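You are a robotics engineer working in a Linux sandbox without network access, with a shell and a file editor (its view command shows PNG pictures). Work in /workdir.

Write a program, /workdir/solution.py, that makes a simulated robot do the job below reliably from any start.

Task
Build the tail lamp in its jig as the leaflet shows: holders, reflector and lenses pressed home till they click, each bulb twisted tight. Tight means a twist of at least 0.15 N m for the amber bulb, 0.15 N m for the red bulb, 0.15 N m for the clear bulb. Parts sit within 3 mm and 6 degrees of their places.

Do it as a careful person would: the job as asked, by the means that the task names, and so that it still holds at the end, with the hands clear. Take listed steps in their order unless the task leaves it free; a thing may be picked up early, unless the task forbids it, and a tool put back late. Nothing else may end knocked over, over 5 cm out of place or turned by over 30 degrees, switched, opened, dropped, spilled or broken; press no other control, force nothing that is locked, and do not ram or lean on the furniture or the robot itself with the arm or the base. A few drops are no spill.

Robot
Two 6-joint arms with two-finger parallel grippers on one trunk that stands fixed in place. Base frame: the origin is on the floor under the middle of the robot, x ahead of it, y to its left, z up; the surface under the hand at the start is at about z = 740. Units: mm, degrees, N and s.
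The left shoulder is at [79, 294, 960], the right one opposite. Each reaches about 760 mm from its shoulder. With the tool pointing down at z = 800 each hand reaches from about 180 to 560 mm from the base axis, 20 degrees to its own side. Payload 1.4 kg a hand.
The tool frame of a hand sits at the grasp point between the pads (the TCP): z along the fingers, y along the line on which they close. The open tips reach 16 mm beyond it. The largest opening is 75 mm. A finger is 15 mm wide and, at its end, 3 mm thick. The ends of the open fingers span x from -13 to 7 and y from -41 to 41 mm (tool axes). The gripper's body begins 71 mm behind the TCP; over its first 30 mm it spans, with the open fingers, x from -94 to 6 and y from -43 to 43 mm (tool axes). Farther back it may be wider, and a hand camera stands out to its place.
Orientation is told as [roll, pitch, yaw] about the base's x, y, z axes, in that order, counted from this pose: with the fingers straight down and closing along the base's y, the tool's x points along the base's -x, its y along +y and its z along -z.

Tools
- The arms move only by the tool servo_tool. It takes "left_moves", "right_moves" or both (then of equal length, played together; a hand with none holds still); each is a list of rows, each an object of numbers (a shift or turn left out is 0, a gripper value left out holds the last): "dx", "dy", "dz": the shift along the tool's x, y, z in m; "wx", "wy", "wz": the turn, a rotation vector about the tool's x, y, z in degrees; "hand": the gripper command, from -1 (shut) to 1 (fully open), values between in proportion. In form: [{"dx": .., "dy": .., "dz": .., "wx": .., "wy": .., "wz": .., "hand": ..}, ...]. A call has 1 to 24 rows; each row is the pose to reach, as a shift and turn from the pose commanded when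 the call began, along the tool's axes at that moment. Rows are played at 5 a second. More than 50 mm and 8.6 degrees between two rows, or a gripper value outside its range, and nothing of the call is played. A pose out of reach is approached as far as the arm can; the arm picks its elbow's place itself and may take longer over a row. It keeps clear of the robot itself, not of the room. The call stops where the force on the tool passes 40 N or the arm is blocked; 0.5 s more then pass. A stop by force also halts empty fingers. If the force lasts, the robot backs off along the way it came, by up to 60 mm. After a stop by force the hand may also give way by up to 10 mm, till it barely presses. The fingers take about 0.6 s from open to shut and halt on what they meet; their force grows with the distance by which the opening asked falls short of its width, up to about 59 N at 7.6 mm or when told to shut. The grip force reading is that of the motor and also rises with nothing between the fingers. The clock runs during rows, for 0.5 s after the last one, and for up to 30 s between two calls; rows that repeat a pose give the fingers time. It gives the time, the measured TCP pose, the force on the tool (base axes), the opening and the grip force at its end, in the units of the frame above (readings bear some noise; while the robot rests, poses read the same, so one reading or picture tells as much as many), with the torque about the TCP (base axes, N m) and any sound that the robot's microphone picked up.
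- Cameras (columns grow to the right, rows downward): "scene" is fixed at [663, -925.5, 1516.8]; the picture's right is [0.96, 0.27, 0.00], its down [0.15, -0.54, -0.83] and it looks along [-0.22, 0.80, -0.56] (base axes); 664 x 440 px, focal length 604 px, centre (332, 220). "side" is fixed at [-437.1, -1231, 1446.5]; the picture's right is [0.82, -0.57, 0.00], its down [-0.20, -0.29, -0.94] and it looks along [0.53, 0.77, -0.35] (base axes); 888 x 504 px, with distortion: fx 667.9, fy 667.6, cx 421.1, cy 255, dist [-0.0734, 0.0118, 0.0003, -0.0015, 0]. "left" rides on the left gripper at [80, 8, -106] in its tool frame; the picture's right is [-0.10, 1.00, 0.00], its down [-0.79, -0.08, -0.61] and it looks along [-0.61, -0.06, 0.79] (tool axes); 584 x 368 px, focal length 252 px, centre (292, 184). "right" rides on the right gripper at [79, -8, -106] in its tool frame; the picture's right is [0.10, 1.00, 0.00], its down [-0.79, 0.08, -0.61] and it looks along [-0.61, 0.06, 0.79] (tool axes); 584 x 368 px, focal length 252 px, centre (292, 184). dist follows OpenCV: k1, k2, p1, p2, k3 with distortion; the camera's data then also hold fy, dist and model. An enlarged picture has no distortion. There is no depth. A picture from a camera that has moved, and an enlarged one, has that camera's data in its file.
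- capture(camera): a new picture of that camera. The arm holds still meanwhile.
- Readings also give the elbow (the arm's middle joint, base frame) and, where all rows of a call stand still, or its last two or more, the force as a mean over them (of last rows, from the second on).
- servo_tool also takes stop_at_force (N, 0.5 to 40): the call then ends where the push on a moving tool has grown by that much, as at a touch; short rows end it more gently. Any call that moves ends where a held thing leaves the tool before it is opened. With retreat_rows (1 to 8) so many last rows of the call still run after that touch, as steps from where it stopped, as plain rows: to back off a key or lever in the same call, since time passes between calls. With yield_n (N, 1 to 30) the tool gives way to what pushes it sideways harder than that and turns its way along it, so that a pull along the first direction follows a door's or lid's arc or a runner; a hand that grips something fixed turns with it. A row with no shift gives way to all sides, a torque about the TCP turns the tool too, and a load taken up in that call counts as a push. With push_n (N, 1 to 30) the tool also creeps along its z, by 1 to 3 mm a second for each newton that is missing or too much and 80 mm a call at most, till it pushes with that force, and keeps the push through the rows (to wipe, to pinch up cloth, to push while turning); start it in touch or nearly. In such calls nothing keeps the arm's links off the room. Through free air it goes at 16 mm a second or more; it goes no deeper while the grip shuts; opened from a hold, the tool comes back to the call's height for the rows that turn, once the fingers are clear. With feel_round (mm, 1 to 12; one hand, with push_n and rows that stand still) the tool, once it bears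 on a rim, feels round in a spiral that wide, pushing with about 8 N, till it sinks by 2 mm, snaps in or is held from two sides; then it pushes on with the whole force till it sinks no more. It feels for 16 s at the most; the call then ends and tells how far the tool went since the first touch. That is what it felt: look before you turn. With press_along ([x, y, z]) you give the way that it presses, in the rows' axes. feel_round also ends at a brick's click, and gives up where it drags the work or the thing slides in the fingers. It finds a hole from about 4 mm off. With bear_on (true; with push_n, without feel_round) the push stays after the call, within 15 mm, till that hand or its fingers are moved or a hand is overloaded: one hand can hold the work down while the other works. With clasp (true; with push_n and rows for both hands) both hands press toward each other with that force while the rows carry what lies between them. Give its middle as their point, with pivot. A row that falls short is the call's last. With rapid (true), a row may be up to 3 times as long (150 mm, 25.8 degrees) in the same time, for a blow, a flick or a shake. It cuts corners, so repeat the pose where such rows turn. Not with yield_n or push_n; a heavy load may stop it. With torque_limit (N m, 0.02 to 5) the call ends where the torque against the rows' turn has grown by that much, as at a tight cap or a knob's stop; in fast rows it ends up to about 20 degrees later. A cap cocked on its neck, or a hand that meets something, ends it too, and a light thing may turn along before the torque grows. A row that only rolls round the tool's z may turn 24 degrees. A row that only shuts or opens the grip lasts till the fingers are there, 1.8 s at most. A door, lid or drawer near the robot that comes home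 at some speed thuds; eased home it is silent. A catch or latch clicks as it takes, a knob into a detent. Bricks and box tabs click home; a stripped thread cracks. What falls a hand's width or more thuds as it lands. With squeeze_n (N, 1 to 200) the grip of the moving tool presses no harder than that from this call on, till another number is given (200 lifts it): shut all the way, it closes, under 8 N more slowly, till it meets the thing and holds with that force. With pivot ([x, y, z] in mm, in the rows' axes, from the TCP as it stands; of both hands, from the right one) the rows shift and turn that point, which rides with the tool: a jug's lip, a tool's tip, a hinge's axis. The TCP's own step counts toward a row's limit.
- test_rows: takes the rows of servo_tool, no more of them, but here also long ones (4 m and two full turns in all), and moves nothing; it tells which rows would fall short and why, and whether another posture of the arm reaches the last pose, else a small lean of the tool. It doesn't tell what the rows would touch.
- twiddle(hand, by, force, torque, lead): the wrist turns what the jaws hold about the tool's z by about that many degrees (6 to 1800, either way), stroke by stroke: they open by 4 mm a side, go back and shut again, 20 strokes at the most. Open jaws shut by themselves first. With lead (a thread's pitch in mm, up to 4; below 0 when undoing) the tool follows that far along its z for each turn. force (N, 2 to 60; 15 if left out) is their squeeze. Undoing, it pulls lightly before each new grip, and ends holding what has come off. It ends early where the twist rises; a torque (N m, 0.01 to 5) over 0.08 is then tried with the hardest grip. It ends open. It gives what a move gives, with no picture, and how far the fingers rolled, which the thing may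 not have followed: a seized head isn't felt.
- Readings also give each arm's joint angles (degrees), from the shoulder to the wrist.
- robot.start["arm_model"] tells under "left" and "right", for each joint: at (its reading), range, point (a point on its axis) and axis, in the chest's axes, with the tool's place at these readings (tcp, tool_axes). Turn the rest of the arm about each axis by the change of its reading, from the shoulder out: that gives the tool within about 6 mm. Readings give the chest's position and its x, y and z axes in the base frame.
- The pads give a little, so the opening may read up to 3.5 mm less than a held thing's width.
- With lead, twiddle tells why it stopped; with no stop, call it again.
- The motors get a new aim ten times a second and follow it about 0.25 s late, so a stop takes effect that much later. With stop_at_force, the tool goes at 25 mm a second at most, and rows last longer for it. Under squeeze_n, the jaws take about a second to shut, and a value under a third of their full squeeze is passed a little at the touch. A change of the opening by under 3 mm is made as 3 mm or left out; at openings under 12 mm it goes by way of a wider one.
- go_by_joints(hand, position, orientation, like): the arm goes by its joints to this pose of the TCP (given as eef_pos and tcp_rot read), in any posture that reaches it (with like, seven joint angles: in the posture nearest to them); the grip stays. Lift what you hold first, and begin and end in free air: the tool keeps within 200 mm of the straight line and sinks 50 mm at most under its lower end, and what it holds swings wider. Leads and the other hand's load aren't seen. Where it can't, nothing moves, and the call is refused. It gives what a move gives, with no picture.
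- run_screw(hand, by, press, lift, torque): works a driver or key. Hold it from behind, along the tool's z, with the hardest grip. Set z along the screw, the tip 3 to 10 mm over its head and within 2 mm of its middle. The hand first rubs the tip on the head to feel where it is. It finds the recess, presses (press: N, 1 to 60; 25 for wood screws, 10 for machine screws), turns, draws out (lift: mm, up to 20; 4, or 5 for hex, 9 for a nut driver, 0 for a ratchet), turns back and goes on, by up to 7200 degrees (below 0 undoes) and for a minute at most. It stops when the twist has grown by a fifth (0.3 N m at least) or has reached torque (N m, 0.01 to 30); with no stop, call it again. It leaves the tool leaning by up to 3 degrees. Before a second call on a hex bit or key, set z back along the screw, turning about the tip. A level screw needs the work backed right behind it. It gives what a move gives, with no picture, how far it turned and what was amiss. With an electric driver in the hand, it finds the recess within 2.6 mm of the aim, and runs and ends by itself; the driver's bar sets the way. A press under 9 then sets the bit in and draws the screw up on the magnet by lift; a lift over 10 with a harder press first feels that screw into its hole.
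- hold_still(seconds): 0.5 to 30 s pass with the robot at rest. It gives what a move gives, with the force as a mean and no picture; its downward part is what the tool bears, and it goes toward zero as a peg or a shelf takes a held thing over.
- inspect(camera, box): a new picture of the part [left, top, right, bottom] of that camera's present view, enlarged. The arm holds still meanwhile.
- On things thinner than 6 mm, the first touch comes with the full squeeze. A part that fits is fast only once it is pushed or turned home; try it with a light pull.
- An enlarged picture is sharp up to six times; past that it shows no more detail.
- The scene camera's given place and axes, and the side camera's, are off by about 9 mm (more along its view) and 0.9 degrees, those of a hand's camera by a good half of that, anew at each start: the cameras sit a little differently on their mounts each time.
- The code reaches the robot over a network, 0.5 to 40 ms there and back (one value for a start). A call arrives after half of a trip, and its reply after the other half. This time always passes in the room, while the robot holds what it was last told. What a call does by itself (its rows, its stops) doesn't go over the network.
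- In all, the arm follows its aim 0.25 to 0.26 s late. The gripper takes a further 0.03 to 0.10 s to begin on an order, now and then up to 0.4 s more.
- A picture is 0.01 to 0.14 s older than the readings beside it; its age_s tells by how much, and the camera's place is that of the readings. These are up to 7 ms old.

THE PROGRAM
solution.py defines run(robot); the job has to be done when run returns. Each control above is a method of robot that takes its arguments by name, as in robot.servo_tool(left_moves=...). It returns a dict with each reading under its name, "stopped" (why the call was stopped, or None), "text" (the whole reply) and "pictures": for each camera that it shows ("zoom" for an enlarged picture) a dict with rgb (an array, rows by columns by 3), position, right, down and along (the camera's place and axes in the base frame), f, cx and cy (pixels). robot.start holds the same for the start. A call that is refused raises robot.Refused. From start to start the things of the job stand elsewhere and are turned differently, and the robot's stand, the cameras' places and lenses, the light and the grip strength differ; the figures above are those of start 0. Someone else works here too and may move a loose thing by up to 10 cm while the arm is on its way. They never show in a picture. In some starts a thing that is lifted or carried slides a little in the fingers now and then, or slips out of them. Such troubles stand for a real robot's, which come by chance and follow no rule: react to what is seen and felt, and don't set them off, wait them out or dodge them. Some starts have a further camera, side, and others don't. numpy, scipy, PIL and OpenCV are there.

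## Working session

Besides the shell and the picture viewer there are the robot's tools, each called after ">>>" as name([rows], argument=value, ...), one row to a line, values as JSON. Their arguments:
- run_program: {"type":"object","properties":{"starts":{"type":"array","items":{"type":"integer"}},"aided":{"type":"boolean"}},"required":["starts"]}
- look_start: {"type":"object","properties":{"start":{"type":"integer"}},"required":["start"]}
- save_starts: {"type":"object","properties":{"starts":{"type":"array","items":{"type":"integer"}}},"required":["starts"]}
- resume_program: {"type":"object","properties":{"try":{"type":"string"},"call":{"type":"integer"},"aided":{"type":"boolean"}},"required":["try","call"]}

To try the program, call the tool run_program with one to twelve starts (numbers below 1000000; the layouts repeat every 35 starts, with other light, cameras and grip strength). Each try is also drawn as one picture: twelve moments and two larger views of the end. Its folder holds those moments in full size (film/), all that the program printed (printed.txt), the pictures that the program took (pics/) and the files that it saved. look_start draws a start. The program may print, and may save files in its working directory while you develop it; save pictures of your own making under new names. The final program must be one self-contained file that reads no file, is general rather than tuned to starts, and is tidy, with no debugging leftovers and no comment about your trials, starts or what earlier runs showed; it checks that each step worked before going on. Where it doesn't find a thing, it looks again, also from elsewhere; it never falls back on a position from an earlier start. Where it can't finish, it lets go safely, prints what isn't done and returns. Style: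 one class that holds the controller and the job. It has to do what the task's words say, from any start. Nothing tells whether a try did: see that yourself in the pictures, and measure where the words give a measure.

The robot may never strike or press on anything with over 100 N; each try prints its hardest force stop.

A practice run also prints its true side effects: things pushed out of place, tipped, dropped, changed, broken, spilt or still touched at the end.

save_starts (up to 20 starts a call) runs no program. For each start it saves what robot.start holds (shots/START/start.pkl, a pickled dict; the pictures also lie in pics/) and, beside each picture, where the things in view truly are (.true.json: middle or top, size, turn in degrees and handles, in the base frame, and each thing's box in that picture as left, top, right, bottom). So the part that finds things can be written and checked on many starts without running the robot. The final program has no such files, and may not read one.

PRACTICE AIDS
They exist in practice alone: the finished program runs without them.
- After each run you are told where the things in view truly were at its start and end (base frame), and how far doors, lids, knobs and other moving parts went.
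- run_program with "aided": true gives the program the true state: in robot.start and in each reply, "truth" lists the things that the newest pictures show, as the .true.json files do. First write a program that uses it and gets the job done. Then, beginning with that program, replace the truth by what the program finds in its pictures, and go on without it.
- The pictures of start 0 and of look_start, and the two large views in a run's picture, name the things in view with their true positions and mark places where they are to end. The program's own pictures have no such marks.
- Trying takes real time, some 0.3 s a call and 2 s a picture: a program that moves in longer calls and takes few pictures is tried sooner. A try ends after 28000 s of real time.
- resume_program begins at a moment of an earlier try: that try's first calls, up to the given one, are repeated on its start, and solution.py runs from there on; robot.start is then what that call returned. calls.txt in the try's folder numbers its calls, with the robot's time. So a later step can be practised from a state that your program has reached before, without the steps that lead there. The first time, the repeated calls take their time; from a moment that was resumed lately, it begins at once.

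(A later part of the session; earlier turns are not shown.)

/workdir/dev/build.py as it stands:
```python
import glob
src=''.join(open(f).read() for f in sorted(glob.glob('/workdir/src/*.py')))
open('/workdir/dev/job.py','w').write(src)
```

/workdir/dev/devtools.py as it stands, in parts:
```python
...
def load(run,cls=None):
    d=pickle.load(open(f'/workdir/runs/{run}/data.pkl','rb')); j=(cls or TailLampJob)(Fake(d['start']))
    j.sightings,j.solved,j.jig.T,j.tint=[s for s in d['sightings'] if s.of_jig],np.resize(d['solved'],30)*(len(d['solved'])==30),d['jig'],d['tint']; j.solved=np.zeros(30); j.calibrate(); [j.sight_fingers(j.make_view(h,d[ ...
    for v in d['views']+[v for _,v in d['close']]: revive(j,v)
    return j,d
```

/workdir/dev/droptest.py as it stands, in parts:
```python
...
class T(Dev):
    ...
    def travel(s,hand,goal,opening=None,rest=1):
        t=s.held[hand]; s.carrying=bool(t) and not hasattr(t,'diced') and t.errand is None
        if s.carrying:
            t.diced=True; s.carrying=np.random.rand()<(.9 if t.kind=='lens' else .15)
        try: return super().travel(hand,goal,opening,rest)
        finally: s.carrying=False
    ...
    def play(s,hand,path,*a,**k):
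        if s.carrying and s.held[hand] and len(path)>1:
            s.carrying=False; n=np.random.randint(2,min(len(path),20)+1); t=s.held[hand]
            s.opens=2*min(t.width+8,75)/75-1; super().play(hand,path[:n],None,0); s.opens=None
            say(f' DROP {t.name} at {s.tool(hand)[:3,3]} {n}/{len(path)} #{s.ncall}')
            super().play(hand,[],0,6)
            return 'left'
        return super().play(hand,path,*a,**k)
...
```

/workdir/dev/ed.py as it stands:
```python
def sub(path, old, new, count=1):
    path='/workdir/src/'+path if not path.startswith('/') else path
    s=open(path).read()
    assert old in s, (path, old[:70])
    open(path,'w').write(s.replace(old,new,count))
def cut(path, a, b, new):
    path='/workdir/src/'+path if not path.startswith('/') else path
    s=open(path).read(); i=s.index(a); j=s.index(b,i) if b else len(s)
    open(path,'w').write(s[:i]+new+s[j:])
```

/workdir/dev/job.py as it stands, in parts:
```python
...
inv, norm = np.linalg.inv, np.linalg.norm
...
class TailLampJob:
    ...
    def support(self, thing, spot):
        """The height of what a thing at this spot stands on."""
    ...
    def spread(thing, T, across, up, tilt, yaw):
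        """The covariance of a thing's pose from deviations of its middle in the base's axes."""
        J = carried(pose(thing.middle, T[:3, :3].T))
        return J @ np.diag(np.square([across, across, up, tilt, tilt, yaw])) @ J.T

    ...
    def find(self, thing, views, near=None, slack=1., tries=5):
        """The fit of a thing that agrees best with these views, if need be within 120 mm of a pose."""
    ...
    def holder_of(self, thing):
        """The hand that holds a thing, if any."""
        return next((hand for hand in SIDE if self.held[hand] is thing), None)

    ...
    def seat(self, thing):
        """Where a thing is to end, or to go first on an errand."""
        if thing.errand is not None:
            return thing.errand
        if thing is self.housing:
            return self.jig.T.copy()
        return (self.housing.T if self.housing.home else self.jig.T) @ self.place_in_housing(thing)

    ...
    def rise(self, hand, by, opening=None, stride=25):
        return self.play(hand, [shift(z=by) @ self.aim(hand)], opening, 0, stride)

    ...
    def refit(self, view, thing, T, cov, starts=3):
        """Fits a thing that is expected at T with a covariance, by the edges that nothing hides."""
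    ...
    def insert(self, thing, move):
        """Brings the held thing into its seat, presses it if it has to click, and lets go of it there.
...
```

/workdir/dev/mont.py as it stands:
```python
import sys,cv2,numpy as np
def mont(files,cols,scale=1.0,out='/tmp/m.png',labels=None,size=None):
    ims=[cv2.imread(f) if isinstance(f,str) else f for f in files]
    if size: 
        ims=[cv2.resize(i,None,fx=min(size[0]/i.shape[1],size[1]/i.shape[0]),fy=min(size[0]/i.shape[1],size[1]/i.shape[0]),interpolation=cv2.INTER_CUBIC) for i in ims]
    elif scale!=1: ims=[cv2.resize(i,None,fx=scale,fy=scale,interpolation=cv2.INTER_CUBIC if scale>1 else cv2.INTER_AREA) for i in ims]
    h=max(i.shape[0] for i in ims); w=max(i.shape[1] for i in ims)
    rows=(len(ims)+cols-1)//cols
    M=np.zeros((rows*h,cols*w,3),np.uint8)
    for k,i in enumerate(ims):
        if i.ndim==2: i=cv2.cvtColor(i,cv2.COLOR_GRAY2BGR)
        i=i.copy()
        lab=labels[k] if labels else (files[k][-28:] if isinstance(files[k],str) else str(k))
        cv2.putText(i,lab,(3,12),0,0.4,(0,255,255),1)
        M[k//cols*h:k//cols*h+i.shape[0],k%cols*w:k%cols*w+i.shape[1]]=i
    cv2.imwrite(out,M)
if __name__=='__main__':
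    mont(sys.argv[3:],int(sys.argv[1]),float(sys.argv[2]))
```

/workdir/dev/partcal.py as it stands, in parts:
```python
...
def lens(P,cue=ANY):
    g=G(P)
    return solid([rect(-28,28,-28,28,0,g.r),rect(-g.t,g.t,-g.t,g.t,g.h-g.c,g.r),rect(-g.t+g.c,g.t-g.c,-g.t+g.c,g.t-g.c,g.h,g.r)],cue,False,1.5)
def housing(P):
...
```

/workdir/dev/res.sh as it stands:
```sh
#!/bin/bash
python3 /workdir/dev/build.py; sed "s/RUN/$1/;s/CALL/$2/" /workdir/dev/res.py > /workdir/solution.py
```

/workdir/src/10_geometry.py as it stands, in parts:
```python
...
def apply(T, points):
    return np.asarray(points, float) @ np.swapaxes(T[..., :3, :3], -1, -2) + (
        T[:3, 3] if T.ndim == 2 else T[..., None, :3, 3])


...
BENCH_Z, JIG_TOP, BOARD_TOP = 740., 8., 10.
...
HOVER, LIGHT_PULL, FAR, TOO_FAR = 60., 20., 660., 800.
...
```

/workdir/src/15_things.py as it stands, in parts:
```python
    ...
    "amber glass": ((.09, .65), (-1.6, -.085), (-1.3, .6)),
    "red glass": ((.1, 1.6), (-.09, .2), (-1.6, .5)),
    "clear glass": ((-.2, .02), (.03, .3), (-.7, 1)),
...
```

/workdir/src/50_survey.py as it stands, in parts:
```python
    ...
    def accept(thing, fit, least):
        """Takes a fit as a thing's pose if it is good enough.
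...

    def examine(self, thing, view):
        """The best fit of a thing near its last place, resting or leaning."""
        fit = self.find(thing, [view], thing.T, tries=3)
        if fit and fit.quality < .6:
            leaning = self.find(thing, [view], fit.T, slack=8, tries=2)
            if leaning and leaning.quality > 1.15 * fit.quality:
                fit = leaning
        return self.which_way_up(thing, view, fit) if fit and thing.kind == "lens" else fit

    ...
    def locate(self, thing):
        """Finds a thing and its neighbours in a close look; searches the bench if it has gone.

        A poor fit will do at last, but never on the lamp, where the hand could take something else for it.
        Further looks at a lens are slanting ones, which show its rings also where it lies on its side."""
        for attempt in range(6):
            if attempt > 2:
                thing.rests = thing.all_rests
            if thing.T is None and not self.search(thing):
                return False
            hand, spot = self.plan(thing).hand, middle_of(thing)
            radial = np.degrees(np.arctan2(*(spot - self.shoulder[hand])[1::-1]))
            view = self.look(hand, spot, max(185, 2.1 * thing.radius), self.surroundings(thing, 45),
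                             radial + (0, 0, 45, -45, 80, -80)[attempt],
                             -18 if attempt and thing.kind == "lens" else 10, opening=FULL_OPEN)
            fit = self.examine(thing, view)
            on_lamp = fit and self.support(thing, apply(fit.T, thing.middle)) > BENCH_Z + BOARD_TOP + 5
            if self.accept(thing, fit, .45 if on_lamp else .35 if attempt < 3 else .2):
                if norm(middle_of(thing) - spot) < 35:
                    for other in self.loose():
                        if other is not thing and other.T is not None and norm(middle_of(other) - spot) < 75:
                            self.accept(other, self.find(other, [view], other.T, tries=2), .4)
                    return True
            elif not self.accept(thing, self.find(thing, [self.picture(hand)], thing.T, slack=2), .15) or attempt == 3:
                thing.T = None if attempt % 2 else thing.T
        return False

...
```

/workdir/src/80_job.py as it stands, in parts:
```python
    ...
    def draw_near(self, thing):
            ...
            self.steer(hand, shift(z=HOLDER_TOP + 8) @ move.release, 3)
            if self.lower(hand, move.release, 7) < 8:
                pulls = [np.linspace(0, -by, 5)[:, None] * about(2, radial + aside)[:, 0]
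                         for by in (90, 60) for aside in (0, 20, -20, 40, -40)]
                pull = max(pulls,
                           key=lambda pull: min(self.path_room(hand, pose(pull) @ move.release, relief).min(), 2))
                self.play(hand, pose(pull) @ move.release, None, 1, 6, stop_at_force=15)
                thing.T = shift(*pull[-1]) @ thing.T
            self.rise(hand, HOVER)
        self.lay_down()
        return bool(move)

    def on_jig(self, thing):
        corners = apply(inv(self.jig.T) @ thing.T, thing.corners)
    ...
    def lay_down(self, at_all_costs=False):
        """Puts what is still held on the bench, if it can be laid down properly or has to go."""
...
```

View /tmp/m.png

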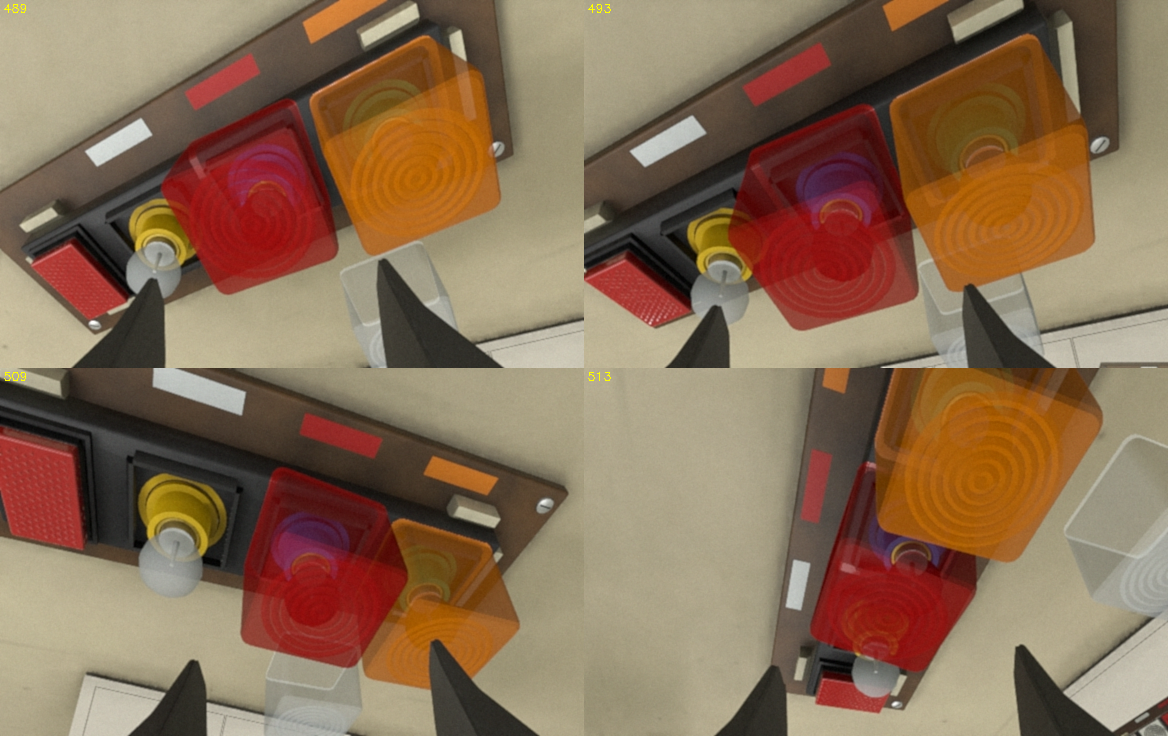

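```bash
cd /workdir; cat dev/pc.py; cat > /tmp/c.py <<'E'
import sys,pickle,cv2,numpy as np
sys.path.insert(0,'/workdir/dev')
from harness import *
d=pickle.load(open('/workdir/runs/084_start4011/st/486.pkl','rb'))
im=cv2.imread('/tmp/m.png')[...,::-1].astype(np.float32); im=cv2.GaussianBlur(im,(0,0),1.5)
t=d['tint']['left']; print(t)
for p in [(200,160),(250,130),(300,150),(230,220),(270,240),(240,280),(320,230),(290,500),(270,560),(300,620),(350,640),(380,570),(860,520),(850,600),(900,630),(60,280)]:
    r,g,b=np.log((im[p[1],p[0]]+5)/t); print(p,im[p[1],p[0]].round(),round(r-g,2),round(b-g,2),round((r+g+b)/3,2))
E
cd /tmp; python3 /tmp/c.py; grep -h "refit .* lens" /workdir/runs/0[5-8]*/log.txt | awk '{k=$2" "$3; c=substr($6,4); if ($4!="None"){n[k]++; s[k]+=c; if(c<.3) l[k]++}} END{for(k in n) print k,n[k],s[k]/n[k],l[k]}'
```

```text
import sys,glob,os,re
sys.path.insert(0,'/workdir/dev')
from mont import mont
def pics(run):
    d=glob.glob(f'/workdir/runs/{run}*')[0]
    calls=[int(l.split()[0]) for l in open(d+'/calls.txt') if re.search('inspect|capture',l) and l.split()[0].isdigit()]
    files=sorted((f for f in glob.glob(d+'/pics/*.png') if not os.path.basename(f).startswith('000')),key=lambda f:int(os.path.basename(f).split('_')[0]))
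    return calls,files
if __name__=='__main__':
    c,f=pics(sys.argv[1]); print(len(c),len(f),c[:8],[os.path.basename(x) for x in f[:8]],c[-3:],[os.path.basename(x) for x in f[-3:]])
    m=dict(zip(c[-len(f):],f)); ns=[int(a) for a in sys.argv[4:]]
    mont([m[n] for n in ns],int(sys.argv[2]),float(sys.argv[3]),labels=[str(n) for n in ns])
[182.7 173.9 146.9]
(200, 160) [101.  53.  52.] 0.55 0.15 -0.86
(250, 130) [92. 45. 45.] 0.62 0.16 -0.99
(300, 150) [100.  28.  26.] 1.11 0.11 -1.25
(230, 220) [150.  29.  28.] 1.47 0.14 -1.1
(270, 240) [155.  16.  16.] 1.97 0.15 -1.4
(240, 280) [147.  56.  45.] 0.86 -0.04 -0.77
(320, 230) [135.  32.  26.] 1.29 0.01 -1.12
(290, 500) [79. 21. 19.] 1.14 0.11 -1.5
(270, 560) [122.  19.  20.] 1.59 0.19 -1.36
(300, 620) [141.  16.  14.] 1.91 0.11 -1.46
(350, 640) [147.  48.  40.] 1.0 0.0 -0.85
(380, 570) [127.  16.  11.] 1.81 -0.07 -1.55
(860, 520) [74. 38. 37.] 0.55 0.14 -1.16
(850, 600) [138.  24.  24.] 1.55 0.15 -1.23
(900, 630) [145.  38.  17.] 1.2 -0.51 -1.17
(60, 280) [175.  59.  54.] 0.99 0.09 -0.64
red lens 379 0.632929 56
clear lens 599 0.586327 166
amber lens 277 0.837545 
```

```bash
cd /workdir; cp -r src src_bak13; cd dev; python3 - <<'E'
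from ed import sub
sub('15_things.py','"red glass": ((.1, 1.6), (-.09, .2), (-1.6, .5)),','"red glass": ((.1, 2.6), (-.09, .2), (-1.6, .5)),')
sub('50_survey.py','''    def examine(self, thing, view):
        """The best fit of a thing near its last place, resting or leaning."""
        fit = self.find(thing, [view], thing.T, tries=3)
        if fit and fit.quality < .6:
            leaning = self.find(thing, [view], fit.T, slack=8, tries=2)
            if leaning and leaning.quality > 1.15 * fit.quality:
                fit = leaning
''','''    def on_lamp(self, thing, fit):
        return fit and self.support(thing, apply(fit.T, thing.middle)) > BENCH_Z + BOARD_TOP + 5

    def examine(self, thing, view):
        """The best fit of a thing near its last place, resting or leaning.

        On the lamp, whose colours blend with its own, its outline counts for more."""
        fit = self.find(thing, [view], thing.T, tries=3)
        if fit and fit.quality < .6:
            leaning = self.find(thing, [view], fit.T, slack=8, tries=2)
            if leaning and leaning.quality > 1.15 * fit.quality:
                fit = leaning
        if self.on_lamp(thing, fit):
            outlined = self.refit(view, thing, fit.T, self.spread(thing, fit.T, 2.5, 2.5, 4, 3))
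            if outlined and outlined.colour > .3 and .7 * outlined.found > fit.quality:
                fit, outlined.quality = outlined, .7 * outlined.found
''')
sub('50_survey.py','''            on_lamp = fit and self.support(thing, apply(fit.T, thing.middle)) > BENCH_Z + BOARD_TOP + 5
            if self.accept(thing, fit, .45 if on_lamp else .35 if attempt < 3 else .2):''','''            if self.accept(thing, fit, .45 if self.on_lamp(thing, fit) else .35 if attempt < 3 else .2):''')
sub('80_job.py','''            self.rise(hand, HOVER)
        self.lay_down()
        return bool(move)''','''            self.rise(hand, HOVER)
        self.lay_down()
        if lens.rests is lens.all_rests and not self.holder_of(lens):
            self.locate(lens)
        return bool(move)''')
E
cd ..; grep -n "BOARD_TOP\|JIG_TOP\|^DECK\|^HOVER" src/10_geometry.py; dev/res.sh 084_start4011 486
```

```text
175:BENCH_Z, JIG_TOP, BOARD_TOP = 740., 8., 10.
179:DECK, REFLECTOR_X, BORE, THREAD, RING_PITCH = 17.3, 94., 12., 2.8, 4.
236:    sockets = [solid([ring(13, z, 30, y, 24) for z in (BOARD_TOP, 22)], "pale", BRIGHT) for y in (-60, 0, 60)]
237:    return join(solid([rect(65, 95, z) for z in (0, BOARD_TOP)], "wood", (.6, 0, -.8), gap=5), *sockets)
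276:HOVER, LIGHT_PULL, FAR, TOO_FAR = 60., 20., 660., 800.
```

>>> resume_program(try="084_start4011", call=486, aided=true)

```text
start 4011: the program ran to its end; ended at 795 s after 63 calls; force stops 0; side effects: none; picture: runs/085_start4011/film.png
truly, at the start (base frame, mm): tail lamp housing middle [373.0, 367.0, 752.0], turned 59.0 degrees; green bulb holder middle [629.0, -224.0, 755.0], turned 106.0 degrees; blue bulb holder middle [378.0, -190.0, 765.0], turned -99.0 degrees; yellow bulb holder middle [526.0, 147.0, 763.0], turned -72.0 degrees; amber bulb middle [455.0, -245.0, 761.0], turned -86.0 degrees; red bulb middle [618.0, -50.0, 751.0], turned -58.0 degrees; clear bulb middle [329.0, -212.0, 755.0], turned 173.0 degrees; red reflector middle [376.0, -24.0, 747.0], turned -27.0 degrees; amber lens middle [538.0, 307.0, 768.0], turned -52.0 degrees; red lens middle [576.0, 458.0, 768.0], turned 180.0 degrees; clear lens middle [615.0, 160.0, 768.0], turned -91.0 degrees; orange lead middle [327.0, -455.0, 743.0]; orange plug middle [306.0, -553.0, 747.0], turned -180.0 degrees; orange plug middle [348.0, -553.0, 747.0], turned 180.0 degrees; white lead middle [415.0, -455.0, 743.0]; white plug middle [394.0, -553.0, 747.0], turned -180.0 degrees
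truly, at the end (base frame, mm): tail lamp housing middle [500.0, 99.0, 760.0], turned -90.0 degrees; green bulb holder middle [500.0, 185.0, 769.0], turned 144.0 degrees; blue bulb holder middle [500.0, 123.0, 769.0], turned -100.0 degrees; yellow bulb holder middle [500.0, 61.0, 769.0], turned -17.0 degrees; amber bulb middle [500.0, 185.0, 792.0], turned 16.0 degrees; red bulb middle [500.0, 123.0, 792.0], turned -140.0 degrees; clear bulb middle [500.0, 61.0, 792.0], turned 124.0 degrees; red reflector middle [500.0, 5.0, 773.0], turned -89.0 degrees; amber lens middle [500.0, 185.0, 795.0], turned 180.0 degrees; red lens middle [500.0, 123.0, 795.0], turned 90.0 degrees; clear lens middle [500.0, 61.0, 795.0], turned -180.0 degrees; orange lead middle [327.0, -455.0, 743.0]; bulb board middle [431.0, -231.0, 751.0], turned -100.0 degrees; white lead middle [415.0, -455.0, 743.0]; orange plug middle [306.0, -553.0, 747.0], turned -180.0 degrees; orange plug middle [348.0, -553.0, 747.0], turned 180.0 degrees
The tail lamp is built.
```

```bash
cd /workdir; python3 dev/build.py; python3 - <<'E'
s=open('dev/droptest.py').read()
s=s.replace("n=np.random.randint(2,min(len(path),20)+1); t=s.held[hand]","n=np.random.randint(2,min(len(path),20)+1); t=s.held[hand]\n            if t.kind!='housing' and s.housing.home and len(path)<22 and norm(path[-1][:2,3]-s.seat(t)[:2,3])<60 and np.random.rand()<.6: n=len(path)")
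s=s.replace("(.9 if t.kind=='lens' else .15)","(.9 if t.kind=='lens' else .25)")
open('dev/droptest2.py','w').write(s)
E
cp dev/droptest2.py solution.py
```

```text
(no output)
```

>>> run_program(starts=[4006,4012,4013,4014,4015,4016], aided=true)

```text
start 4006: the program ran to its end; ended at 1001 s after 744 calls; force stops 0; side effects: none; picture: runs/086_start4006/film.png
truly, at the start (base frame, mm): tail lamp housing middle [522.0, 464.0, 752.0], turned -81.0 degrees; green bulb holder middle [757.0, -39.0, 755.0], turned -127.0 degrees; blue bulb holder middle [548.0, 88.0, 763.0], turned 129.0 degrees; yellow bulb holder middle [432.0, 2.0, 755.0], turned -37.0 degrees; amber bulb middle [486.0, -131.0, 761.0], turned 97.0 degrees; red bulb middle [479.0, -214.0, 751.0], turned 138.0 degrees; clear bulb middle [557.0, -32.0, 751.0], turned -127.0 degrees; red reflector middle [578.0, -270.0, 747.0], turned -85.0 degrees; amber lens middle [621.0, 336.0, 768.0], turned 167.0 degrees; red lens middle [415.0, 365.0, 768.0], turned 70.0 degrees; clear lens middle [411.0, 500.0, 768.0], turned 128.0 degrees; orange lead middle [377.0, -405.0, 743.0]; orange plug middle [356.0, -503.0, 747.0], turned -180.0 degrees; orange plug middle [398.0, -503.0, 747.0], turned -180.0 degrees; white lead middle [465.0, -405.0, 743.0]; white plug middle [444.0, -503.0, 747.0], turned -180.0 degrees
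truly, at the end (base frame, mm): tail lamp housing middle [550.0, 150.0, 760.0], turned -90.0 degrees; green bulb holder middle [549.0, 236.0, 769.0], turned -142.0 degrees; blue bulb holder middle [550.0, 174.0, 769.0], turned -131.0 degrees; yellow bulb holder middle [550.0, 112.0, 769.0], turned -54.0 degrees; amber bulb middle [549.0, 236.0, 792.0], turned 85.0 degrees; red bulb middle [549.0, 174.0, 792.0], turned 136.0 degrees; clear bulb middle [550.0, 112.0, 792.0], turned 128.0 degrees; red reflector middle [550.0, 56.0, 773.0], turned -89.0 degrees; amber lens middle [549.0, 236.0, 795.0], turned 180.0 degrees; red lens middle [550.0, 174.0, 795.0], turned -180.0 degrees; clear lens middle [550.0, 112.0, 795.0], turned 1.0 degrees; orange lead middle [377.0, -405.0, 743.0]; orange plug middle [356.0, -503.0, 747.0], turned -180.0 degrees; orange plug middle [398.0, -503.0, 747.0], turned -180.0 degrees; white lead middle [465.0, -405.0, 743.0]; white plug middle [444.0, -503.0, 747.0], turned -180.0 degrees
The red lens slipped out of the right hand.
The green holder slipped out of the right hand.
The amber lens slipped out of the left hand.
The clear lens slipped out of the left hand.
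The tail lamp is built.

start 4012: the program ran to its end; ended at 932 s after 711 calls; force stops 0; side effects: none; picture: runs/086_start4012/film.png
truly, at the start (base frame, mm): tail lamp housing middle [299.0, 272.0, 752.0], turned 88.0 degrees; green bulb holder middle [458.0, 185.0, 763.0], turned -180.0 degrees; blue bulb holder middle [404.0, -68.0, 755.0], turned -98.0 degrees; yellow bulb holder middle [359.0, -358.0, 755.0], turned -132.0 degrees; amber bulb middle [525.0, 30.0, 751.0], turned 9.0 degrees; red bulb middle [459.0, -104.0, 751.0], turned 146.0 degrees; clear bulb middle [532.0, -226.0, 751.0], turned 90.0 degrees; red reflector middle [324.0, -20.0, 747.0], turned -25.0 degrees; amber lens middle [566.0, 364.0, 768.0], turned -113.0 degrees; red lens middle [570.0, 223.0, 768.0], turned -144.0 degrees; clear lens middle [408.0, 393.0, 768.0], turned -163.0 degrees; orange lead middle [277.0, -455.0, 743.0]; white lead middle [366.0, -455.0, 743.0]; orange plug middle [298.0, -553.0, 747.0], turned -180.0 degrees; orange plug middle [256.0, -553.0, 747.0], turned -180.0 degrees; white plug middle [344.0, -553.0, 747.0], turned -180.0 degrees
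truly, at the end (base frame, mm): tail lamp housing middle [449.0, 101.0, 760.0], turned -90.0 degrees; green bulb holder middle [449.0, 187.0, 769.0], turned -83.0 degrees; blue bulb holder middle [449.0, 125.0, 769.0], turned -112.0 degrees; yellow bulb holder middle [449.0, 63.0, 769.0], turned 32.0 degrees; amber bulb middle [449.0, 186.0, 793.0], turned -13.0 degrees; red bulb middle [449.0, 125.0, 792.0], turned 91.0 degrees; clear bulb middle [449.0, 63.0, 792.0], turned 76.0 degrees; red reflector middle [449.0, 7.0, 773.0], turned -89.0 degrees; amber lens middle [449.0, 187.0, 795.0], turned 0.0 degrees; red lens middle [449.0, 125.0, 795.0], turned -180.0 degrees; clear lens middle [449.0, 63.0, 795.0], turned -90.0 degrees; orange lead middle [277.0, -455.0, 743.0]; bulb board middle [345.0, -181.0, 751.0], turned -97.0 degrees; white lead middle [366.0, -455.0, 743.0]; orange plug middle [256.0, -553.0, 747.0], turned -180.0 degrees; orange plug middle [298.0, -553.0, 747.0], turned -180.0 degrees
The housing slipped out of the left hand.
The clear bulb slipped out of the right hand.
The reflector slipped out of the left hand.
The amber lens slipped out of the left hand.
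The red lens slipped out of the left hand.
The clear lens slipped out of the left hand.
The tail lamp is built.

start 4013: the program ran to its end; ended at 1597 s after 1210 calls; force stops 0; side effects: none; picture: runs/086_start4013/film.png
truly, at the start (base frame, mm): tail lamp housing middle [385.0, -64.0, 752.0], turned -91.0 degrees; green bulb holder middle [662.0, -77.0, 755.0], turned 58.0 degrees; blue bulb holder middle [400.0, -336.0, 765.0], turned -2.0 degrees; yellow bulb holder middle [342.0, -335.0, 755.0], turned 91.0 degrees; amber bulb middle [640.0, -277.0, 751.0], turned 81.0 degrees; red bulb middle [475.0, -416.0, 751.0], turned 85.0 degrees; clear bulb middle [464.0, -53.0, 751.0], turned -148.0 degrees; red reflector middle [632.0, -204.0, 747.0], turned -117.0 degrees; amber lens middle [429.0, 330.0, 768.0], turned -104.0 degrees; red lens middle [584.0, 214.0, 768.0], turned -94.0 degrees; clear lens middle [444.0, 144.0, 768.0], turned 105.0 degrees; orange lead middle [377.0, -555.0, 743.0]; orange plug middle [356.0, -653.0, 747.0], turned -180.0 degrees; orange plug middle [398.0, -653.0, 747.0], turned 180.0 degrees; white lead middle [465.0, -555.0, 743.0]; white plug middle [444.0, -653.0, 747.0], turned -180.0 degrees
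truly, at the end (base frame, mm): tail lamp housing middle [550.0, 0.0, 760.0], turned -90.0 degrees; green bulb holder middle [550.0, 86.0, 769.0], turned 12.0 degrees; blue bulb holder middle [549.0, 24.0, 769.0], turned -96.0 degrees; yellow bulb holder middle [550.0, -38.0, 769.0], turned 58.0 degrees; amber bulb middle [550.0, 86.0, 792.0], turned 50.0 degrees; red bulb middle [549.0, 23.0, 793.0], turned 140.0 degrees; clear bulb middle [550.0, -38.0, 792.0], turned 49.0 degrees; red reflector middle [550.0, -94.0, 773.0], turned -90.0 degrees; amber lens middle [550.0, 86.0, 795.0], turned -90.0 degrees; red lens middle [550.0, 24.0, 795.0], turned -179.0 degrees; clear lens middle [545.0, -37.0, 805.0], turned -178.0 degrees; bulb board middle [485.0, -284.0, 751.0], turned -93.0 degrees; orange lead middle [377.0, -555.0, 743.0]; white lead middle [465.0, -555.0, 743.0]; orange plug middle [356.0, -653.0, 747.0], turned -180.0 degrees; orange plug middle [398.0, -653.0, 747.0], turned 180.0 degrees
The green holder slipped out of the right hand.
The blue holder slipped out of the right hand.
The amber bulb slipped out of the right hand.
The clear bulb slipped out of the right hand.
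The reflector slipped out of the right hand.
The amber lens slipped out of the left hand.
The clear lens slipped out of the right hand.
Not done: clear lens

start 4014: the program ran to its end; ended at 1027 s after 785 calls; force stops 0; side effects: none; picture: runs/086_start4014/film.png
truly, at the start (base frame, mm): tail lamp housing middle [359.0, 177.0, 752.0], turned -86.0 degrees; green bulb holder middle [362.0, -53.0, 755.0], turned -74.0 degrees; blue bulb holder middle [455.0, 153.0, 755.0], turned 95.0 degrees; yellow bulb holder middle [466.0, -15.0, 755.0], turned -136.0 degrees; amber bulb middle [623.0, -214.0, 751.0], turned 88.0 degrees; red bulb middle [686.0, -102.0, 751.0], turned -3.0 degrees; clear bulb middle [464.0, -155.0, 761.0], turned -121.0 degrees; red reflector middle [358.0, -148.0, 747.0], turned 95.0 degrees; amber lens middle [615.0, 487.0, 768.0], turned 15.0 degrees; red lens middle [500.0, 450.0, 768.0], turned -52.0 degrees; clear lens middle [390.0, 379.0, 768.0], turned 82.0 degrees; orange lead middle [377.0, -405.0, 743.0]; orange plug middle [356.0, -503.0, 747.0], turned -180.0 degrees; orange plug middle [398.0, -503.0, 747.0], turned -180.0 degrees; white lead middle [465.0, -405.0, 743.0]; white plug middle [444.0, -503.0, 747.0], turned -180.0 degrees
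truly, at the end (base frame, mm): tail lamp housing middle [550.0, 150.0, 760.0], turned -90.0 degrees; green bulb holder middle [550.0, 236.0, 769.0], turned -95.0 degrees; blue bulb holder middle [550.0, 174.0, 769.0], turned -167.0 degrees; yellow bulb holder middle [550.0, 112.0, 769.0], turned 25.0 degrees; amber bulb middle [550.0, 235.0, 792.0], turned 34.0 degrees; red bulb middle [550.0, 174.0, 792.0], turned -141.0 degrees; clear bulb middle [550.0, 112.0, 792.0], turned 100.0 degrees; red reflector middle [550.0, 56.0, 773.0], turned 91.0 degrees; amber lens middle [550.0, 236.0, 795.0], turned 90.0 degrees; red lens middle [550.0, 174.0, 795.0], turned -1.0 degrees; clear lens middle [550.0, 112.0, 795.0], turned 0.0 degrees; orange lead middle [377.0, -405.0, 743.0]; orange plug middle [356.0, -503.0, 747.0], turned -180.0 degrees; white lead middle [465.0, -405.0, 743.0]; orange plug middle [398.0, -503.0, 747.0], turned -180.0 degrees; white plug middle [444.0, -503.0, 747.0], turned -180.0 degrees
The amber lens slipped out of the left hand.
The red lens slipped out of the left hand.
The clear lens slipped out of the left hand.
The tail lamp is built.

start 4015: the program ran to its end; ended at 1278 s after 934 calls; force stops 0; side effects: none; picture: runs/086_start4015/film.png
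truly, at the start (base frame, mm): tail lamp housing middle [306.0, -26.0, 752.0], turned -88.0 degrees; green bulb holder middle [503.0, -343.0, 765.0], turned -55.0 degrees; blue bulb holder middle [598.0, -23.0, 755.0], turned -95.0 degrees; yellow bulb holder middle [645.0, -117.0, 755.0], turned -148.0 degrees; amber bulb middle [518.0, 6.0, 759.0], turned -59.0 degrees; red bulb middle [420.0, -421.0, 751.0], turned 82.0 degrees; clear bulb middle [485.0, -416.0, 751.0], turned 65.0 degrees; red reflector middle [609.0, -184.0, 747.0], turned -29.0 degrees; amber lens middle [633.0, 235.0, 768.0], turned -139.0 degrees; red lens middle [440.0, 208.0, 768.0], turned 180.0 degrees; clear lens middle [322.0, 148.0, 768.0], turned 119.0 degrees; bulb board middle [433.0, -276.0, 751.0], turned -102.0 degrees
truly, at the end (base frame, mm): tail lamp housing middle [499.0, -50.0, 760.0], turned -90.0 degrees; green bulb holder middle [499.0, 36.0, 769.0], turned 8.0 degrees; blue bulb holder middle [499.0, -26.0, 769.0], turned 71.0 degrees; yellow bulb holder middle [499.0, -88.0, 769.0], turned 137.0 degrees; amber bulb middle [499.0, 36.0, 792.0], turned -66.0 degrees; red bulb middle [499.0, -26.0, 792.0], turned 79.0 degrees; clear bulb middle [499.0, -88.0, 792.0], turned -169.0 degrees; red reflector middle [499.0, -144.0, 773.0], turned -91.0 degrees; amber lens middle [499.0, 36.0, 795.0], turned 89.0 degrees; red lens middle [499.0, -26.0, 795.0], turned 0.0 degrees; clear lens middle [499.0, -88.0, 795.0], turned 90.0 degrees; bulb board middle [433.0, -276.0, 751.0], turned -102.0 degrees; orange lead middle [327.0, -605.0, 743.0]; white lead middle [415.0, -605.0, 743.0]; green lead middle [503.0, -605.0, 743.0]
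The amber bulb slipped out of the left hand.
The housing slipped out of the right hand.
The blue holder slipped out of the left hand.
The amber lens slipped out of the left hand.
The red lens slipped out of the left hand.
The clear lens slipped out of the right hand.
The tail lamp is built.

start 4016: the program ran to its end; ended at 391 s after 345 calls; force stops 0; side effects: none; picture: runs/086_start4016/film.png
truly, at the start (base frame, mm): tail lamp housing middle [298.0, 226.0, 752.0], turned -88.0 degrees; green bulb holder middle [261.0, -126.0, 755.0], turned 98.0 degrees; blue bulb holder middle [447.0, 64.0, 763.0], turned -119.0 degrees; yellow bulb holder middle [556.0, -145.0, 755.0], turned -141.0 degrees; amber bulb middle [573.0, 68.0, 751.0], turned 129.0 degrees; red bulb middle [255.0, -68.0, 751.0], turned -66.0 degrees; clear bulb middle [365.0, 173.0, 751.0], turned 104.0 degrees; red reflector middle [300.0, 9.0, 747.0], turned -87.0 degrees; amber lens middle [563.0, 184.0, 768.0], turned 93.0 degrees; red lens middle [486.0, 368.0, 768.0], turned -171.0 degrees; clear lens middle [393.0, 369.0, 768.0], turned -126.0 degrees; orange lead middle [277.0, -405.0, 743.0]; white lead middle [365.0, -405.0, 743.0]; orange plug middle [298.0, -503.0, 747.0], turned -180.0 degrees; white plug middle [344.0, -503.0, 747.0], turned -180.0 degrees; orange plug middle [256.0, -503.0, 747.0], turned -180.0 degrees
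truly, at the end (base frame, mm): tail lamp housing middle [450.0, 151.0, 760.0], turned -90.0 degrees; green bulb holder middle [449.0, 237.0, 770.0], turned -32.0 degrees; blue bulb holder middle [450.0, 175.0, 769.0], turned -157.0 degrees; yellow bulb holder middle [450.0, 113.0, 769.0], turned -154.0 degrees; amber bulb middle [528.0, 376.0, 751.0], turned 174.0 degrees; red bulb middle [255.0, -68.0, 751.0], turned -66.0 degrees; clear bulb middle [365.0, 173.0, 751.0], turned 104.0 degrees; red reflector middle [300.0, 9.0, 747.0], turned -87.0 degrees; amber lens middle [563.0, 184.0, 768.0], turned 93.0 degrees; red lens middle [486.0, 368.0, 768.0], turned -171.0 degrees; clear lens middle [393.0, 369.0, 768.0], turned -126.0 degrees; orange lead middle [277.0, -405.0, 743.0]; white lead middle [365.0, -405.0, 743.0]; orange plug middle [256.0, -503.0, 747.0], turned -180.0 degrees; orange plug middle [298.0, -503.0, 747.0], turned -180.0 degrees; white plug middle [344.0, -503.0, 747.0], turned -180.0 degrees
The blue holder slipped out of the left hand.
The amber bulb slipped out of the left hand.
Not done: amber bulb, red bulb, clear bulb, reflector, amber lens, red lens, clear lens
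```

```bash
cd /workdir; dev/sm.sh 086
```

```text
== 086_start4006 The tail lamp is built.
plan green holder right lean0 cost999.0; plan red lens left lean0 cost37.3; plan red lens right lean-64 cost32.4; plan red lens right lean-64 cost32.2; DROP red lens #151; plan green holder right lean0 cost999.0; plan red lens left lean90 cost37.3; plan red lens right lean-64 cost30.3; SLID red lens [-5.6 -0.1 -0.1 -0.2 15.3  0.1] #249; DROP green holder #278; caught ! #385; insert amber bulb! #387; install amber bulb! #387; THUD #600; DROP amber lens #601; insert amber lens! #602; install amber lens! #602; plan amber lens left lean-42 cost29.8; STOP #693; DROP clear lens #693; insert clear lens! #695; install clear lens! #695; insert clear lens x3 
== 086_start4012 The tail lamp is built.
DROP housing #98; insert housing! #99; install housing! #99; plan amber bulb right lean48 cost31.4; plan amber bulb left lean0 cost37.2; plan red bulb right lean66 cost25.9; DROP clear bulb #363; DROP reflector #442; insert reflector! #443; install reflector! #443; plan reflector right lean-12 cost36.2 final=True; DROP amber lens #488; insert amber lens! #489; install amber lens! #489; insert amber lens x5; DROP red lens #575; insert red lens! #576; install red lens! #576; DROP clear lens #621; insert clear lens! #622; install clear lens! #622 
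== 086_start4013 Not done: clear lens
DROP green holder #109; insert green holder! #110; install green holder! #110; sight_seated green holder! #121; reseat green holder! #121; install green holder! #121; sight_seated green holder! #127; sight_seated green holder! #130; sight_seated green holder! #133; DROP blue holder #182; insert blue holder! #183; install blue holder! #183; DROP amber bulb #302; DROP clear bulb #474; DROP reflector #545; insert reflector! #546; install reflector! #546; plan reflector right lean12 cost36.7 final=True; plan reflector right lean120 cost73.7 final=False; pick reflector! #562; plan reflector right lean120 cost75.0 final=False; plan reflector right lean120 cost76.6 final=False; pick reflector! #573; plan reflector right lean120 cost78.0 final=False; plan reflector right lean120 cost79.5 final=False; pick reflector! #582; plan reflector right lean120 cost81.0 final=False; plan reflector right lean120 cost82.4 final=False ...
== 086_start4014 The tail lamp is built.
pick housing! #77; SLID blue holder [-3.3  0.  -2.2 -0.7 17.6  0.3] #168; insert blue holder! #169; install blue holder! #169; plan red bulb right lean0 cost64.3; plan red bulb right lean0 cost56.8; plan clear bulb right lean-114 cost33.5; insert reflector x3; THUD #489; DROP amber lens #489; insert amber lens! #490; install amber lens! #490; plan amber lens left lean-120 cost28.5; plan amber lens left lean-120 cost28.3; DROP red lens #572; insert red lens! #573; install red lens! #573; DROP clear lens #651; insert clear lens! #652; install clear lens! #652; plan clear lens left lean-24 cost38.0; plan clear lens left lean-54 cost49.8; plan clear lens left lean120 cost85.6; plan clear lens left lean-60 cost87.4; plan clear lens left lean36 cost80.7; pick clear lens! #675; plan clear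 lens left lean36 cost80.7; plan clear lens left lean36 cost83.0 ...
== 086_start4015 The tail lamp is built.
DROP amber bulb #78; plan amber bulb left lean48 cost45.5; pick amber bulb! #95; plan amber bulb left lean54 cost48.4; DROP housing #127; insert housing! #128; install housing! #128; DROP blue holder #198; insert blue holder! #199; install blue holder! #199; sight_seated blue holder! #205; sight_seated blue holder! #208; sight_seated blue holder! #211; plan blue holder left lean120 cost48.8; plan blue holder left lean126 cost49.6; pick blue holder! #247; plan blue holder left lean120 cost51.7; plan blue holder left lean120 cost51.3; pick blue holder! #256; plan blue holder left lean126 cost53.9; plan blue holder left lean120 cost53.6; pick blue holder! #268; plan blue holder left lean126 cost56.1; plan blue holder left lean126 cost56.4; pick blue holder! #281; plan blue holder right lean120 cost57.6; plan blue holder left lean126 cost58.6; pick blue holder! #297 ...
== 086_start4016 Not done: amber bulb, red bulb, clear bulb, reflector, amber lens, red lens, cle
DROP blue holder #78; plan amber bulb left lean-120 cost46.2; DROP amber bulb #228; search amber bulb! #264; locate amber bulb! #264; install amber bulb! #264; search amber bulb! #295; locate amber bulb! #295; install amber bulb! #295; search amber bulb! #326; locate amber bulb! #326; install amber bulb! #326; install amber bulb! #329; install amber bulb! #332; install amber bulb! #335; install amber bulb! #338 
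```

```bash
cd /workdir; awk '/DROP clear lens/{f=1} f' runs/086_start4013/log.txt | grep -v "^  #\|refit jig\|refit housing\|sight_seated housing\|check_housing" | cut -c1-170 | head -70
```

```text
 DROP clear lens at [546.7 -46.4 878.5] 19/19 #889
 LOST slip clear lens lean-36 w55.5 #890
= insert clear lens -> False #890 t1247
= install clear lens -> False #890 t1247
= left_standing clear lens -> False #893 t1250
 plan clear lens right lean24 cost6.0 final=True skew0 to[549.8 -39.2 811.2]
 wayup q0.32 -> q0.28 z[-0.1 -0.2  1. ] {530: [0.7, 0.4], 754: [0.7, 0.4]}
 accept clear lens False q0.28 at[587.4 -30.3 787.1] tilt12 err[ 42.4   6.7 -18.9] ttilt14 #897
 accept clear lens True q0.29 at[607.2 -12.8 765.3] tilt1 err[ 62.2  24.2 -40.7] ttilt14 #898
 plan clear lens left lean-36 cost60.4 final=False skew0 to[394.8   5.5 783.6]
 wayup q0.30 -> q0.24 z[-1.   0.2  0.2] {773: [0.5, 0.4], 1253: [0.4, 0.3]}
 accept clear lens False q0.24 at[740.    8.4 778.2] tilt77 err[195.   45.4 -27.8] ttilt14 #904
 accept clear lens True q0.22 at[764.5  -7.7 770.6] tilt5 err[219.5  29.3 -35.4] ttilt14 #905
 plan clear lens right lean24 cost1002.6 final=True skew0 to[549.8 -39.2 811.2]
 wayup q0.15 -> q0.15 z[ 0.  -1.  -0.2] {754: [0.4, 0.4]}
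 accept clear lens False q0.15 at[757.5 -38.8 770.5] tilt100 err[212.5  -1.8 -35.5] ttilt14 #910
 accept clear lens True q0.28 at[784.8 -97.  762.8] tilt169 err[239.8 -60.  -43.2] ttilt14 #911
 plan clear lens right lean24 cost1002.6 final=True skew0 to[549.8 -39.2 811.2]
 wayup q0.22 -> q0.24 z[ 1.  -0.3  0.1] {703: [0.3, 0.3], 928: [0.3, 0.3]}
 accept clear lens True q0.24 at[ 784.3 -160.7  771.6] tilt87 err[ 239.3 -123.7  -34.4] ttilt14 #915
 plan clear lens right lean24 cost1002.6 final=True skew0 to[549.8 -39.2 811.2]
 wayup q0.13 -> q0.09 z[ 0.9 -0.3 -0.1] {613: [0.5, 0.5]}
 accept clear lens False q0.09 at[ 756.3 -198.5  769. ] tilt95 err[ 211.3 -161.5  -37. ] ttilt14 #918
 accept clear lens True q0.28 at[ 775.  -258.2  772.7] tilt170 err[ 230.  -221.2  -33.3] ttilt14 #919
 plan clear lens right lean120 cost72.6 final=False skew14 to[400.4 -79.1 775.7]
 wayup q0.26 -> q0.25 z[ 0.9 -0.3 -0. ] {598: [0.4, 0.4], 779: [0.4, 0.3]}
 accept clear lens True q0.25 at[ 772.2 -258.9  777.1] tilt93 err[ 227.2 -221.9  -28.9] ttilt14 #923
= locate clear lens -> True #923 t1284
 plan clear lens right lean24 cost1002.6 final=True skew0 to[549.8 -39.2 811.2]
= draw_near clear lens -> False #923 t1284
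= install clear lens -> False #923 t1284
= left_standing clear lens -> False #926 t1288
 plan clear lens right lean24 cost1002.6 final=True skew0 to[549.7 -39.2 811.2]
 wayup q0.29 -> q0.29 z[0. 0. 1.] {867: [0.4, 0.4], 1078: [0.4, 0.4]}
 accept clear lens False q0.29 at[ 777.7 -254.   766.8] tilt2 err[ 232.7 -217.   -39.2] ttilt14 #930
 accept clear lens True q0.28 at[ 764.8 -258.8  776.2] tilt95 err[ 219.8 -221.8  -29.8] ttilt14 #931
 plan clear lens right lean24 cost1002.6 final=True skew0 to[549.7 -39.2 811.2]
 wayup q0.40 -> q0.30 z[ 1.  -0.1 -0. ] {589: [0.4, 0.4], 736: [0.5, 0.4]}
 accept clear lens False q0.30 at[ 760.  -263.7  775.2] tilt93 err[ 215.  -226.7  -30.8] ttilt14 #935
 accept clear lens True q0.40 at[ 748.2 -260.5  780.9] tilt97 err[ 203.2 -223.5  -25.1] ttilt14 #936
 plan clear lens right lean24 cost1002.6 final=True skew0 to[549.7 -39.2 811.2]
 wayup q0.28 -> q0.23 z[-1. -0. -0.] {566: [0.4, 0.4], 719: [0.4, 0.4]}
 accept clear lens False q0.23 at[ 765.1 -268.5  771.9] tilt91 err[ 220.1 -231.5  -34.1] ttilt14 #940
 accept clear lens True q0.24 at[ 767.1 -257.8  770.2] tilt175 err[ 222.1 -220.8  -35.8] ttilt14 #941
 plan clear lens right lean120 cost88.5 final=False skew0 to[400.4 -79.1 775.7]
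 wayup q0.20 -> q0.21 z[-1.  -0.1 -0.1] {602: [0.4, 0.4]}
 accept clear lens True q0.21 at[ 765.4 -254.   772.5] tilt95 err[ 220.4 -217.   -33.5] ttilt14 #944
= locate clear lens -> True #944 t1305
 plan clear lens right lean36 cost60.3 final=True skew0 to[549.7 -40.8 810.7]
 refit clear lens q0.28 found0.49 col0.57 n213 d[-5.4 -1.  -0.8] rot[ 5.7 -0.4  3.8] #947 true[545.0, -37.0, 806.0] tilt14 mine[ 760.  -255.   771.7]
 lower left0.0 None
= pick clear lens -> False #954 t1321
 plan clear lens right lean36 cost49.4 final=True skew0 to[549.7 -40.8 810.7]
 wayup q0.28 -> q0.28 z[-0.  0.  1.] {714: [0.4, 0.4], 946: [0.3, 0.3]}
 accept clear lens False q0.28 at[ 782.  -257.4  768.1] tilt2 err[ 237.  -220.4  -37.9] ttilt14 #958
 accept clear lens True q0.21 at[ 771.9 -189.5  772. ] tilt7 err[ 226.9 -152.5  -34. ] ttilt14 #959
 plan clear lens right lean-64 cost34.3 final=False skew0 to[380.4 -60.  794.8]
 wayup q0.23 -> q0.21 z[-1.   0.2  0.1] {589: [0.4, 0.3], 743: [0.4, 0.3]}
 accept clear lens False q0.21 at[ 776.8 -255.6  777.4] tilt85 err[ 231.8 -218.6  -28.6] ttilt14 #963
 accept clear lens True q0.25 at[ 787.7 -257.7  772.7] tilt81 err[ 242.7 -220.7  -33.3] ttilt14 #964
 plan clear lens right lean-54 cost56.0 final=False skew14 to[406.6 -97.4 796.4]
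 wayup q0.27 -> q0.22 z[-1.  -0.2  0.1] {616: [0.4, 0.3], 719: [0.5, 0.3]}
 accept clear lens False q0.22 at[ 785.1 -248.7  769.6] tilt87 err[ 240.1 -211.7  -36.4] ttilt14 #968
 accept clear lens True q0.21 at[ 779.1 -256.1  773.2] tilt89 err[ 234.1 -219.1  -32.8] ttilt14 #969
 plan clear lens right lean-64 cost35.1 final=False skew0 to[406.1 -96.2 796.8]
 wayup q0.19 -> q0.14 z[-1.   0.1  0.1] {583: [0.5, 0.3]}
 accept clear lens False q0.14 at[ 786.2 -207.8  770.6] tilt86 err[ 241.2 -170.8  -35.4] ttilt14 #972
 accept clear lens True q0.22 at[ 772.8 -253.2  771.1] tilt93 err[ 227.8 -216.2  -34.9] ttilt14 #973
 accept clear lens False q0.35 at[573.6 -49.  778.3] tilt5 err[ 28.6 -12.  -27.7] ttilt14 #987
 accept clear lens False q0.34 at[ 773.6 -159.7  771.4] tilt1 err[ 228.6 -122.7  -34.6] ttilt14 #1001
```

```bash
cd /workdir; awk '/DROP amber bulb/{f=1} f' runs/086_start4016/log.txt | grep -v "refit jig\|refit housing\|sight_seated housing\|check_housing" | cut -c1-170 | head -50; ls runs/086_start4016/st runs/086_start4013/st
```

```text
 DROP amber bulb at [438.1 320.  859.2] 11/18 #228
  #229 t295 l6  at[439.7 321.2 859.8] F[ 1.7 -0.8  0.2] M-0.02 w0.7 g0 
  #230 t296 l3  at[439.7 321.2 859.8] F[ 0.2 -0.6  0.5] M-0.01 w0.7 g0 
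 LOST slip amber bulb lean-108 w23.8 #230
= set_down amber bulb -> None #230 t296
 plan amber bulb left lean-126 cost18.0 final=False skew0 to[294.4 102.4 757.1]
  #232 t300 l13  at[444.2 316.6 857.8] F[-1.7 -0.9 -0.2] M0.01 w74.5 g0 
 accept amber bulb False q0.00 at[437.  314.3 751.5] tilt85 err[-91.  -61.7   0.5] ttilt81 #233
 accept amber bulb False q0.00 at[434.8 317.3 751.2] tilt85 err[-93.2 -58.7   0.2] ttilt81 #234
 plan amber bulb left lean-126 cost18.0 final=False skew0 to[294.4 102.4 757.1]
  #236 t303 l3  at[446.1 317.4 856.7] F[-2.3 -0.4 -0.4] M-0.02 w74.5 g0 
 accept amber bulb False q0.00 at[438.1 314.5 751.8] tilt85 err[-89.9 -61.5   0.8] ttilt81 #237
 accept amber bulb False q0.00 at[440.2 311.5 752.1] tilt85 err[-87.8 -64.5   1.1] ttilt81 #238
  #240 t305 l10  at[269.  370.6 960.2] F[ 1.3 -0.1 -0.4] M0.02 w0.0 g15 
  #243 t308 l9  at[429.2 369.4 957.6] F[ 0.9 -0.6 -0.3] M-0.01 w0.0 g15 
  #246 t310 l10  at[405.9 120.3 960. ] F[ 2.6 -1.   1.2] M-0.03 w0.0 g15 
  #249 t312 l6  at[280.6  81.7 962.2] F[ 0.6 -0.9  0.6] M-0.02 w0.0 g15 
 accept amber bulb False None  #250
  #252 t314 l8  at[ 262.6  325.7 1000.2] F[ 1.  -0.3  0.7] M-0.01 w0.0 g15 
  #254 t316 r5  at[ 269.5 -369.6  961.2] F[ 0.1 -0.6  1.5] M0.0 w0.0 g37 
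  #257 t318 r9  at[ 428.8 -370.5  958.8] F[-2.7  0.3 -1.8] M0.01 w0.0 g36 
  #260 t321 r10  at[ 407.8 -121.3  960.6] F[2.3 0.8 0.2] M0.04 w0.0 g36 
  #263 t323 r6  at[278.1 -78.  960.5] F[1.3 0.8 0.3] M-0.02 w0.0 g36 
 accept amber bulb False None  #264
 accept amber bulb False None  #264
= search amber bulb -> False #264 t323
= locate amber bulb -> False #264 t323
= install amber bulb -> False #264 t323
  #266 t326 r10  at[402.2  96.4 841.6] F[ 1.2 -0.1  0.8] M-0.05 w74.8 g0 
= left_standing amber bulb -> False #267 t326
  #269 t330 r19  at[ 267.3 -327.   996.5] F[-0.1  0.4  0.5] M-0.03 w74.8 g0 
  #271 t332 l6  at[267.8 288.2 961. ] F[-0.5 -0.6  0.5] M0.0 w0.0 g15 
  #274 t334 l9  at[430.1 290.3 961.1] F[-2.5  0.3 -0.4] M0.03 w0.0 g16 
  #277 t337 l10  at[406.7  37.7 958. ] F[-2.4  2.1 -1.4] M-0.02 w0.0 g15 
  #280 t339 l6  at[280.1   1.3 963.6] F[ 1.4 -1.2  0.3] M0.0 w0.0 g15 
 accept amber bulb False None  #281
  #283 t342 l12  at[260.9 329.  995.7] F[ 1.3 -0.1  0.3] M-0.02 w0.0 g14 
  #285 t344 r6  at[ 270.5 -289.9  961. ] F[-0.5 -0.1  0.7] M0.01 w0.0 g43 
  #288 t346 r8  at[ 428.9 -291.3  957.4] F[-1.   0.2 -0.2] M-0.01 w0.0 g43 
  #291 t348 r10  at[405.  -39.4 961.3] F[-0.2 -0.2  0.6] M0.03 w0.0 g43 
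  #294 t350 r6  at[280.1   0.1 960.8] F[ 1.1  1.6 -0.9] M0.0 w0.0 g43 
 accept amber bulb False None  #295
 accept amber bulb False None  #295
= search amber bulb -> False #295 t350
= locate amber bulb -> False #295 t350
= install amber bulb -> False #295 t350
  #297 t353 r11  at[399.6  99.2 841.8] F[-0.9 -1.2  0.2] M-0.03 w75.1 g0 
= left_standing amber bulb -> False #298 t353
  #300 t358 r19  at[ 268.8 -328.1  993.9] F[ 0.6 -0.4 -0.1] M-0.04 w75.1 g0 
  #302 t359 l4  at[265.4 330.9 957.7] F[-0.6 -0.3  0.2] M-0.03 w0.0 g15 
runs/086_start4013/st:
1012.pkl
1033.pkl
1054.pkl
1075.pkl
113.pkl
124.pkl
166.pkl
186.pkl
258.pkl
288.pkl
378.pkl
459.pkl
533.pkl
549.pkl
64.pkl
685.pkl
713.pkl
731.pkl
837.pkl
871.pkl
893.pkl
926.pkl
95.pkl

runs/086_start4016/st:
126.pkl
156.pkl
185.pkl
214.pkl
267.pkl
298.pkl
329.pkl
332.pkl
335.pkl
338.pkl
64.pkl
```

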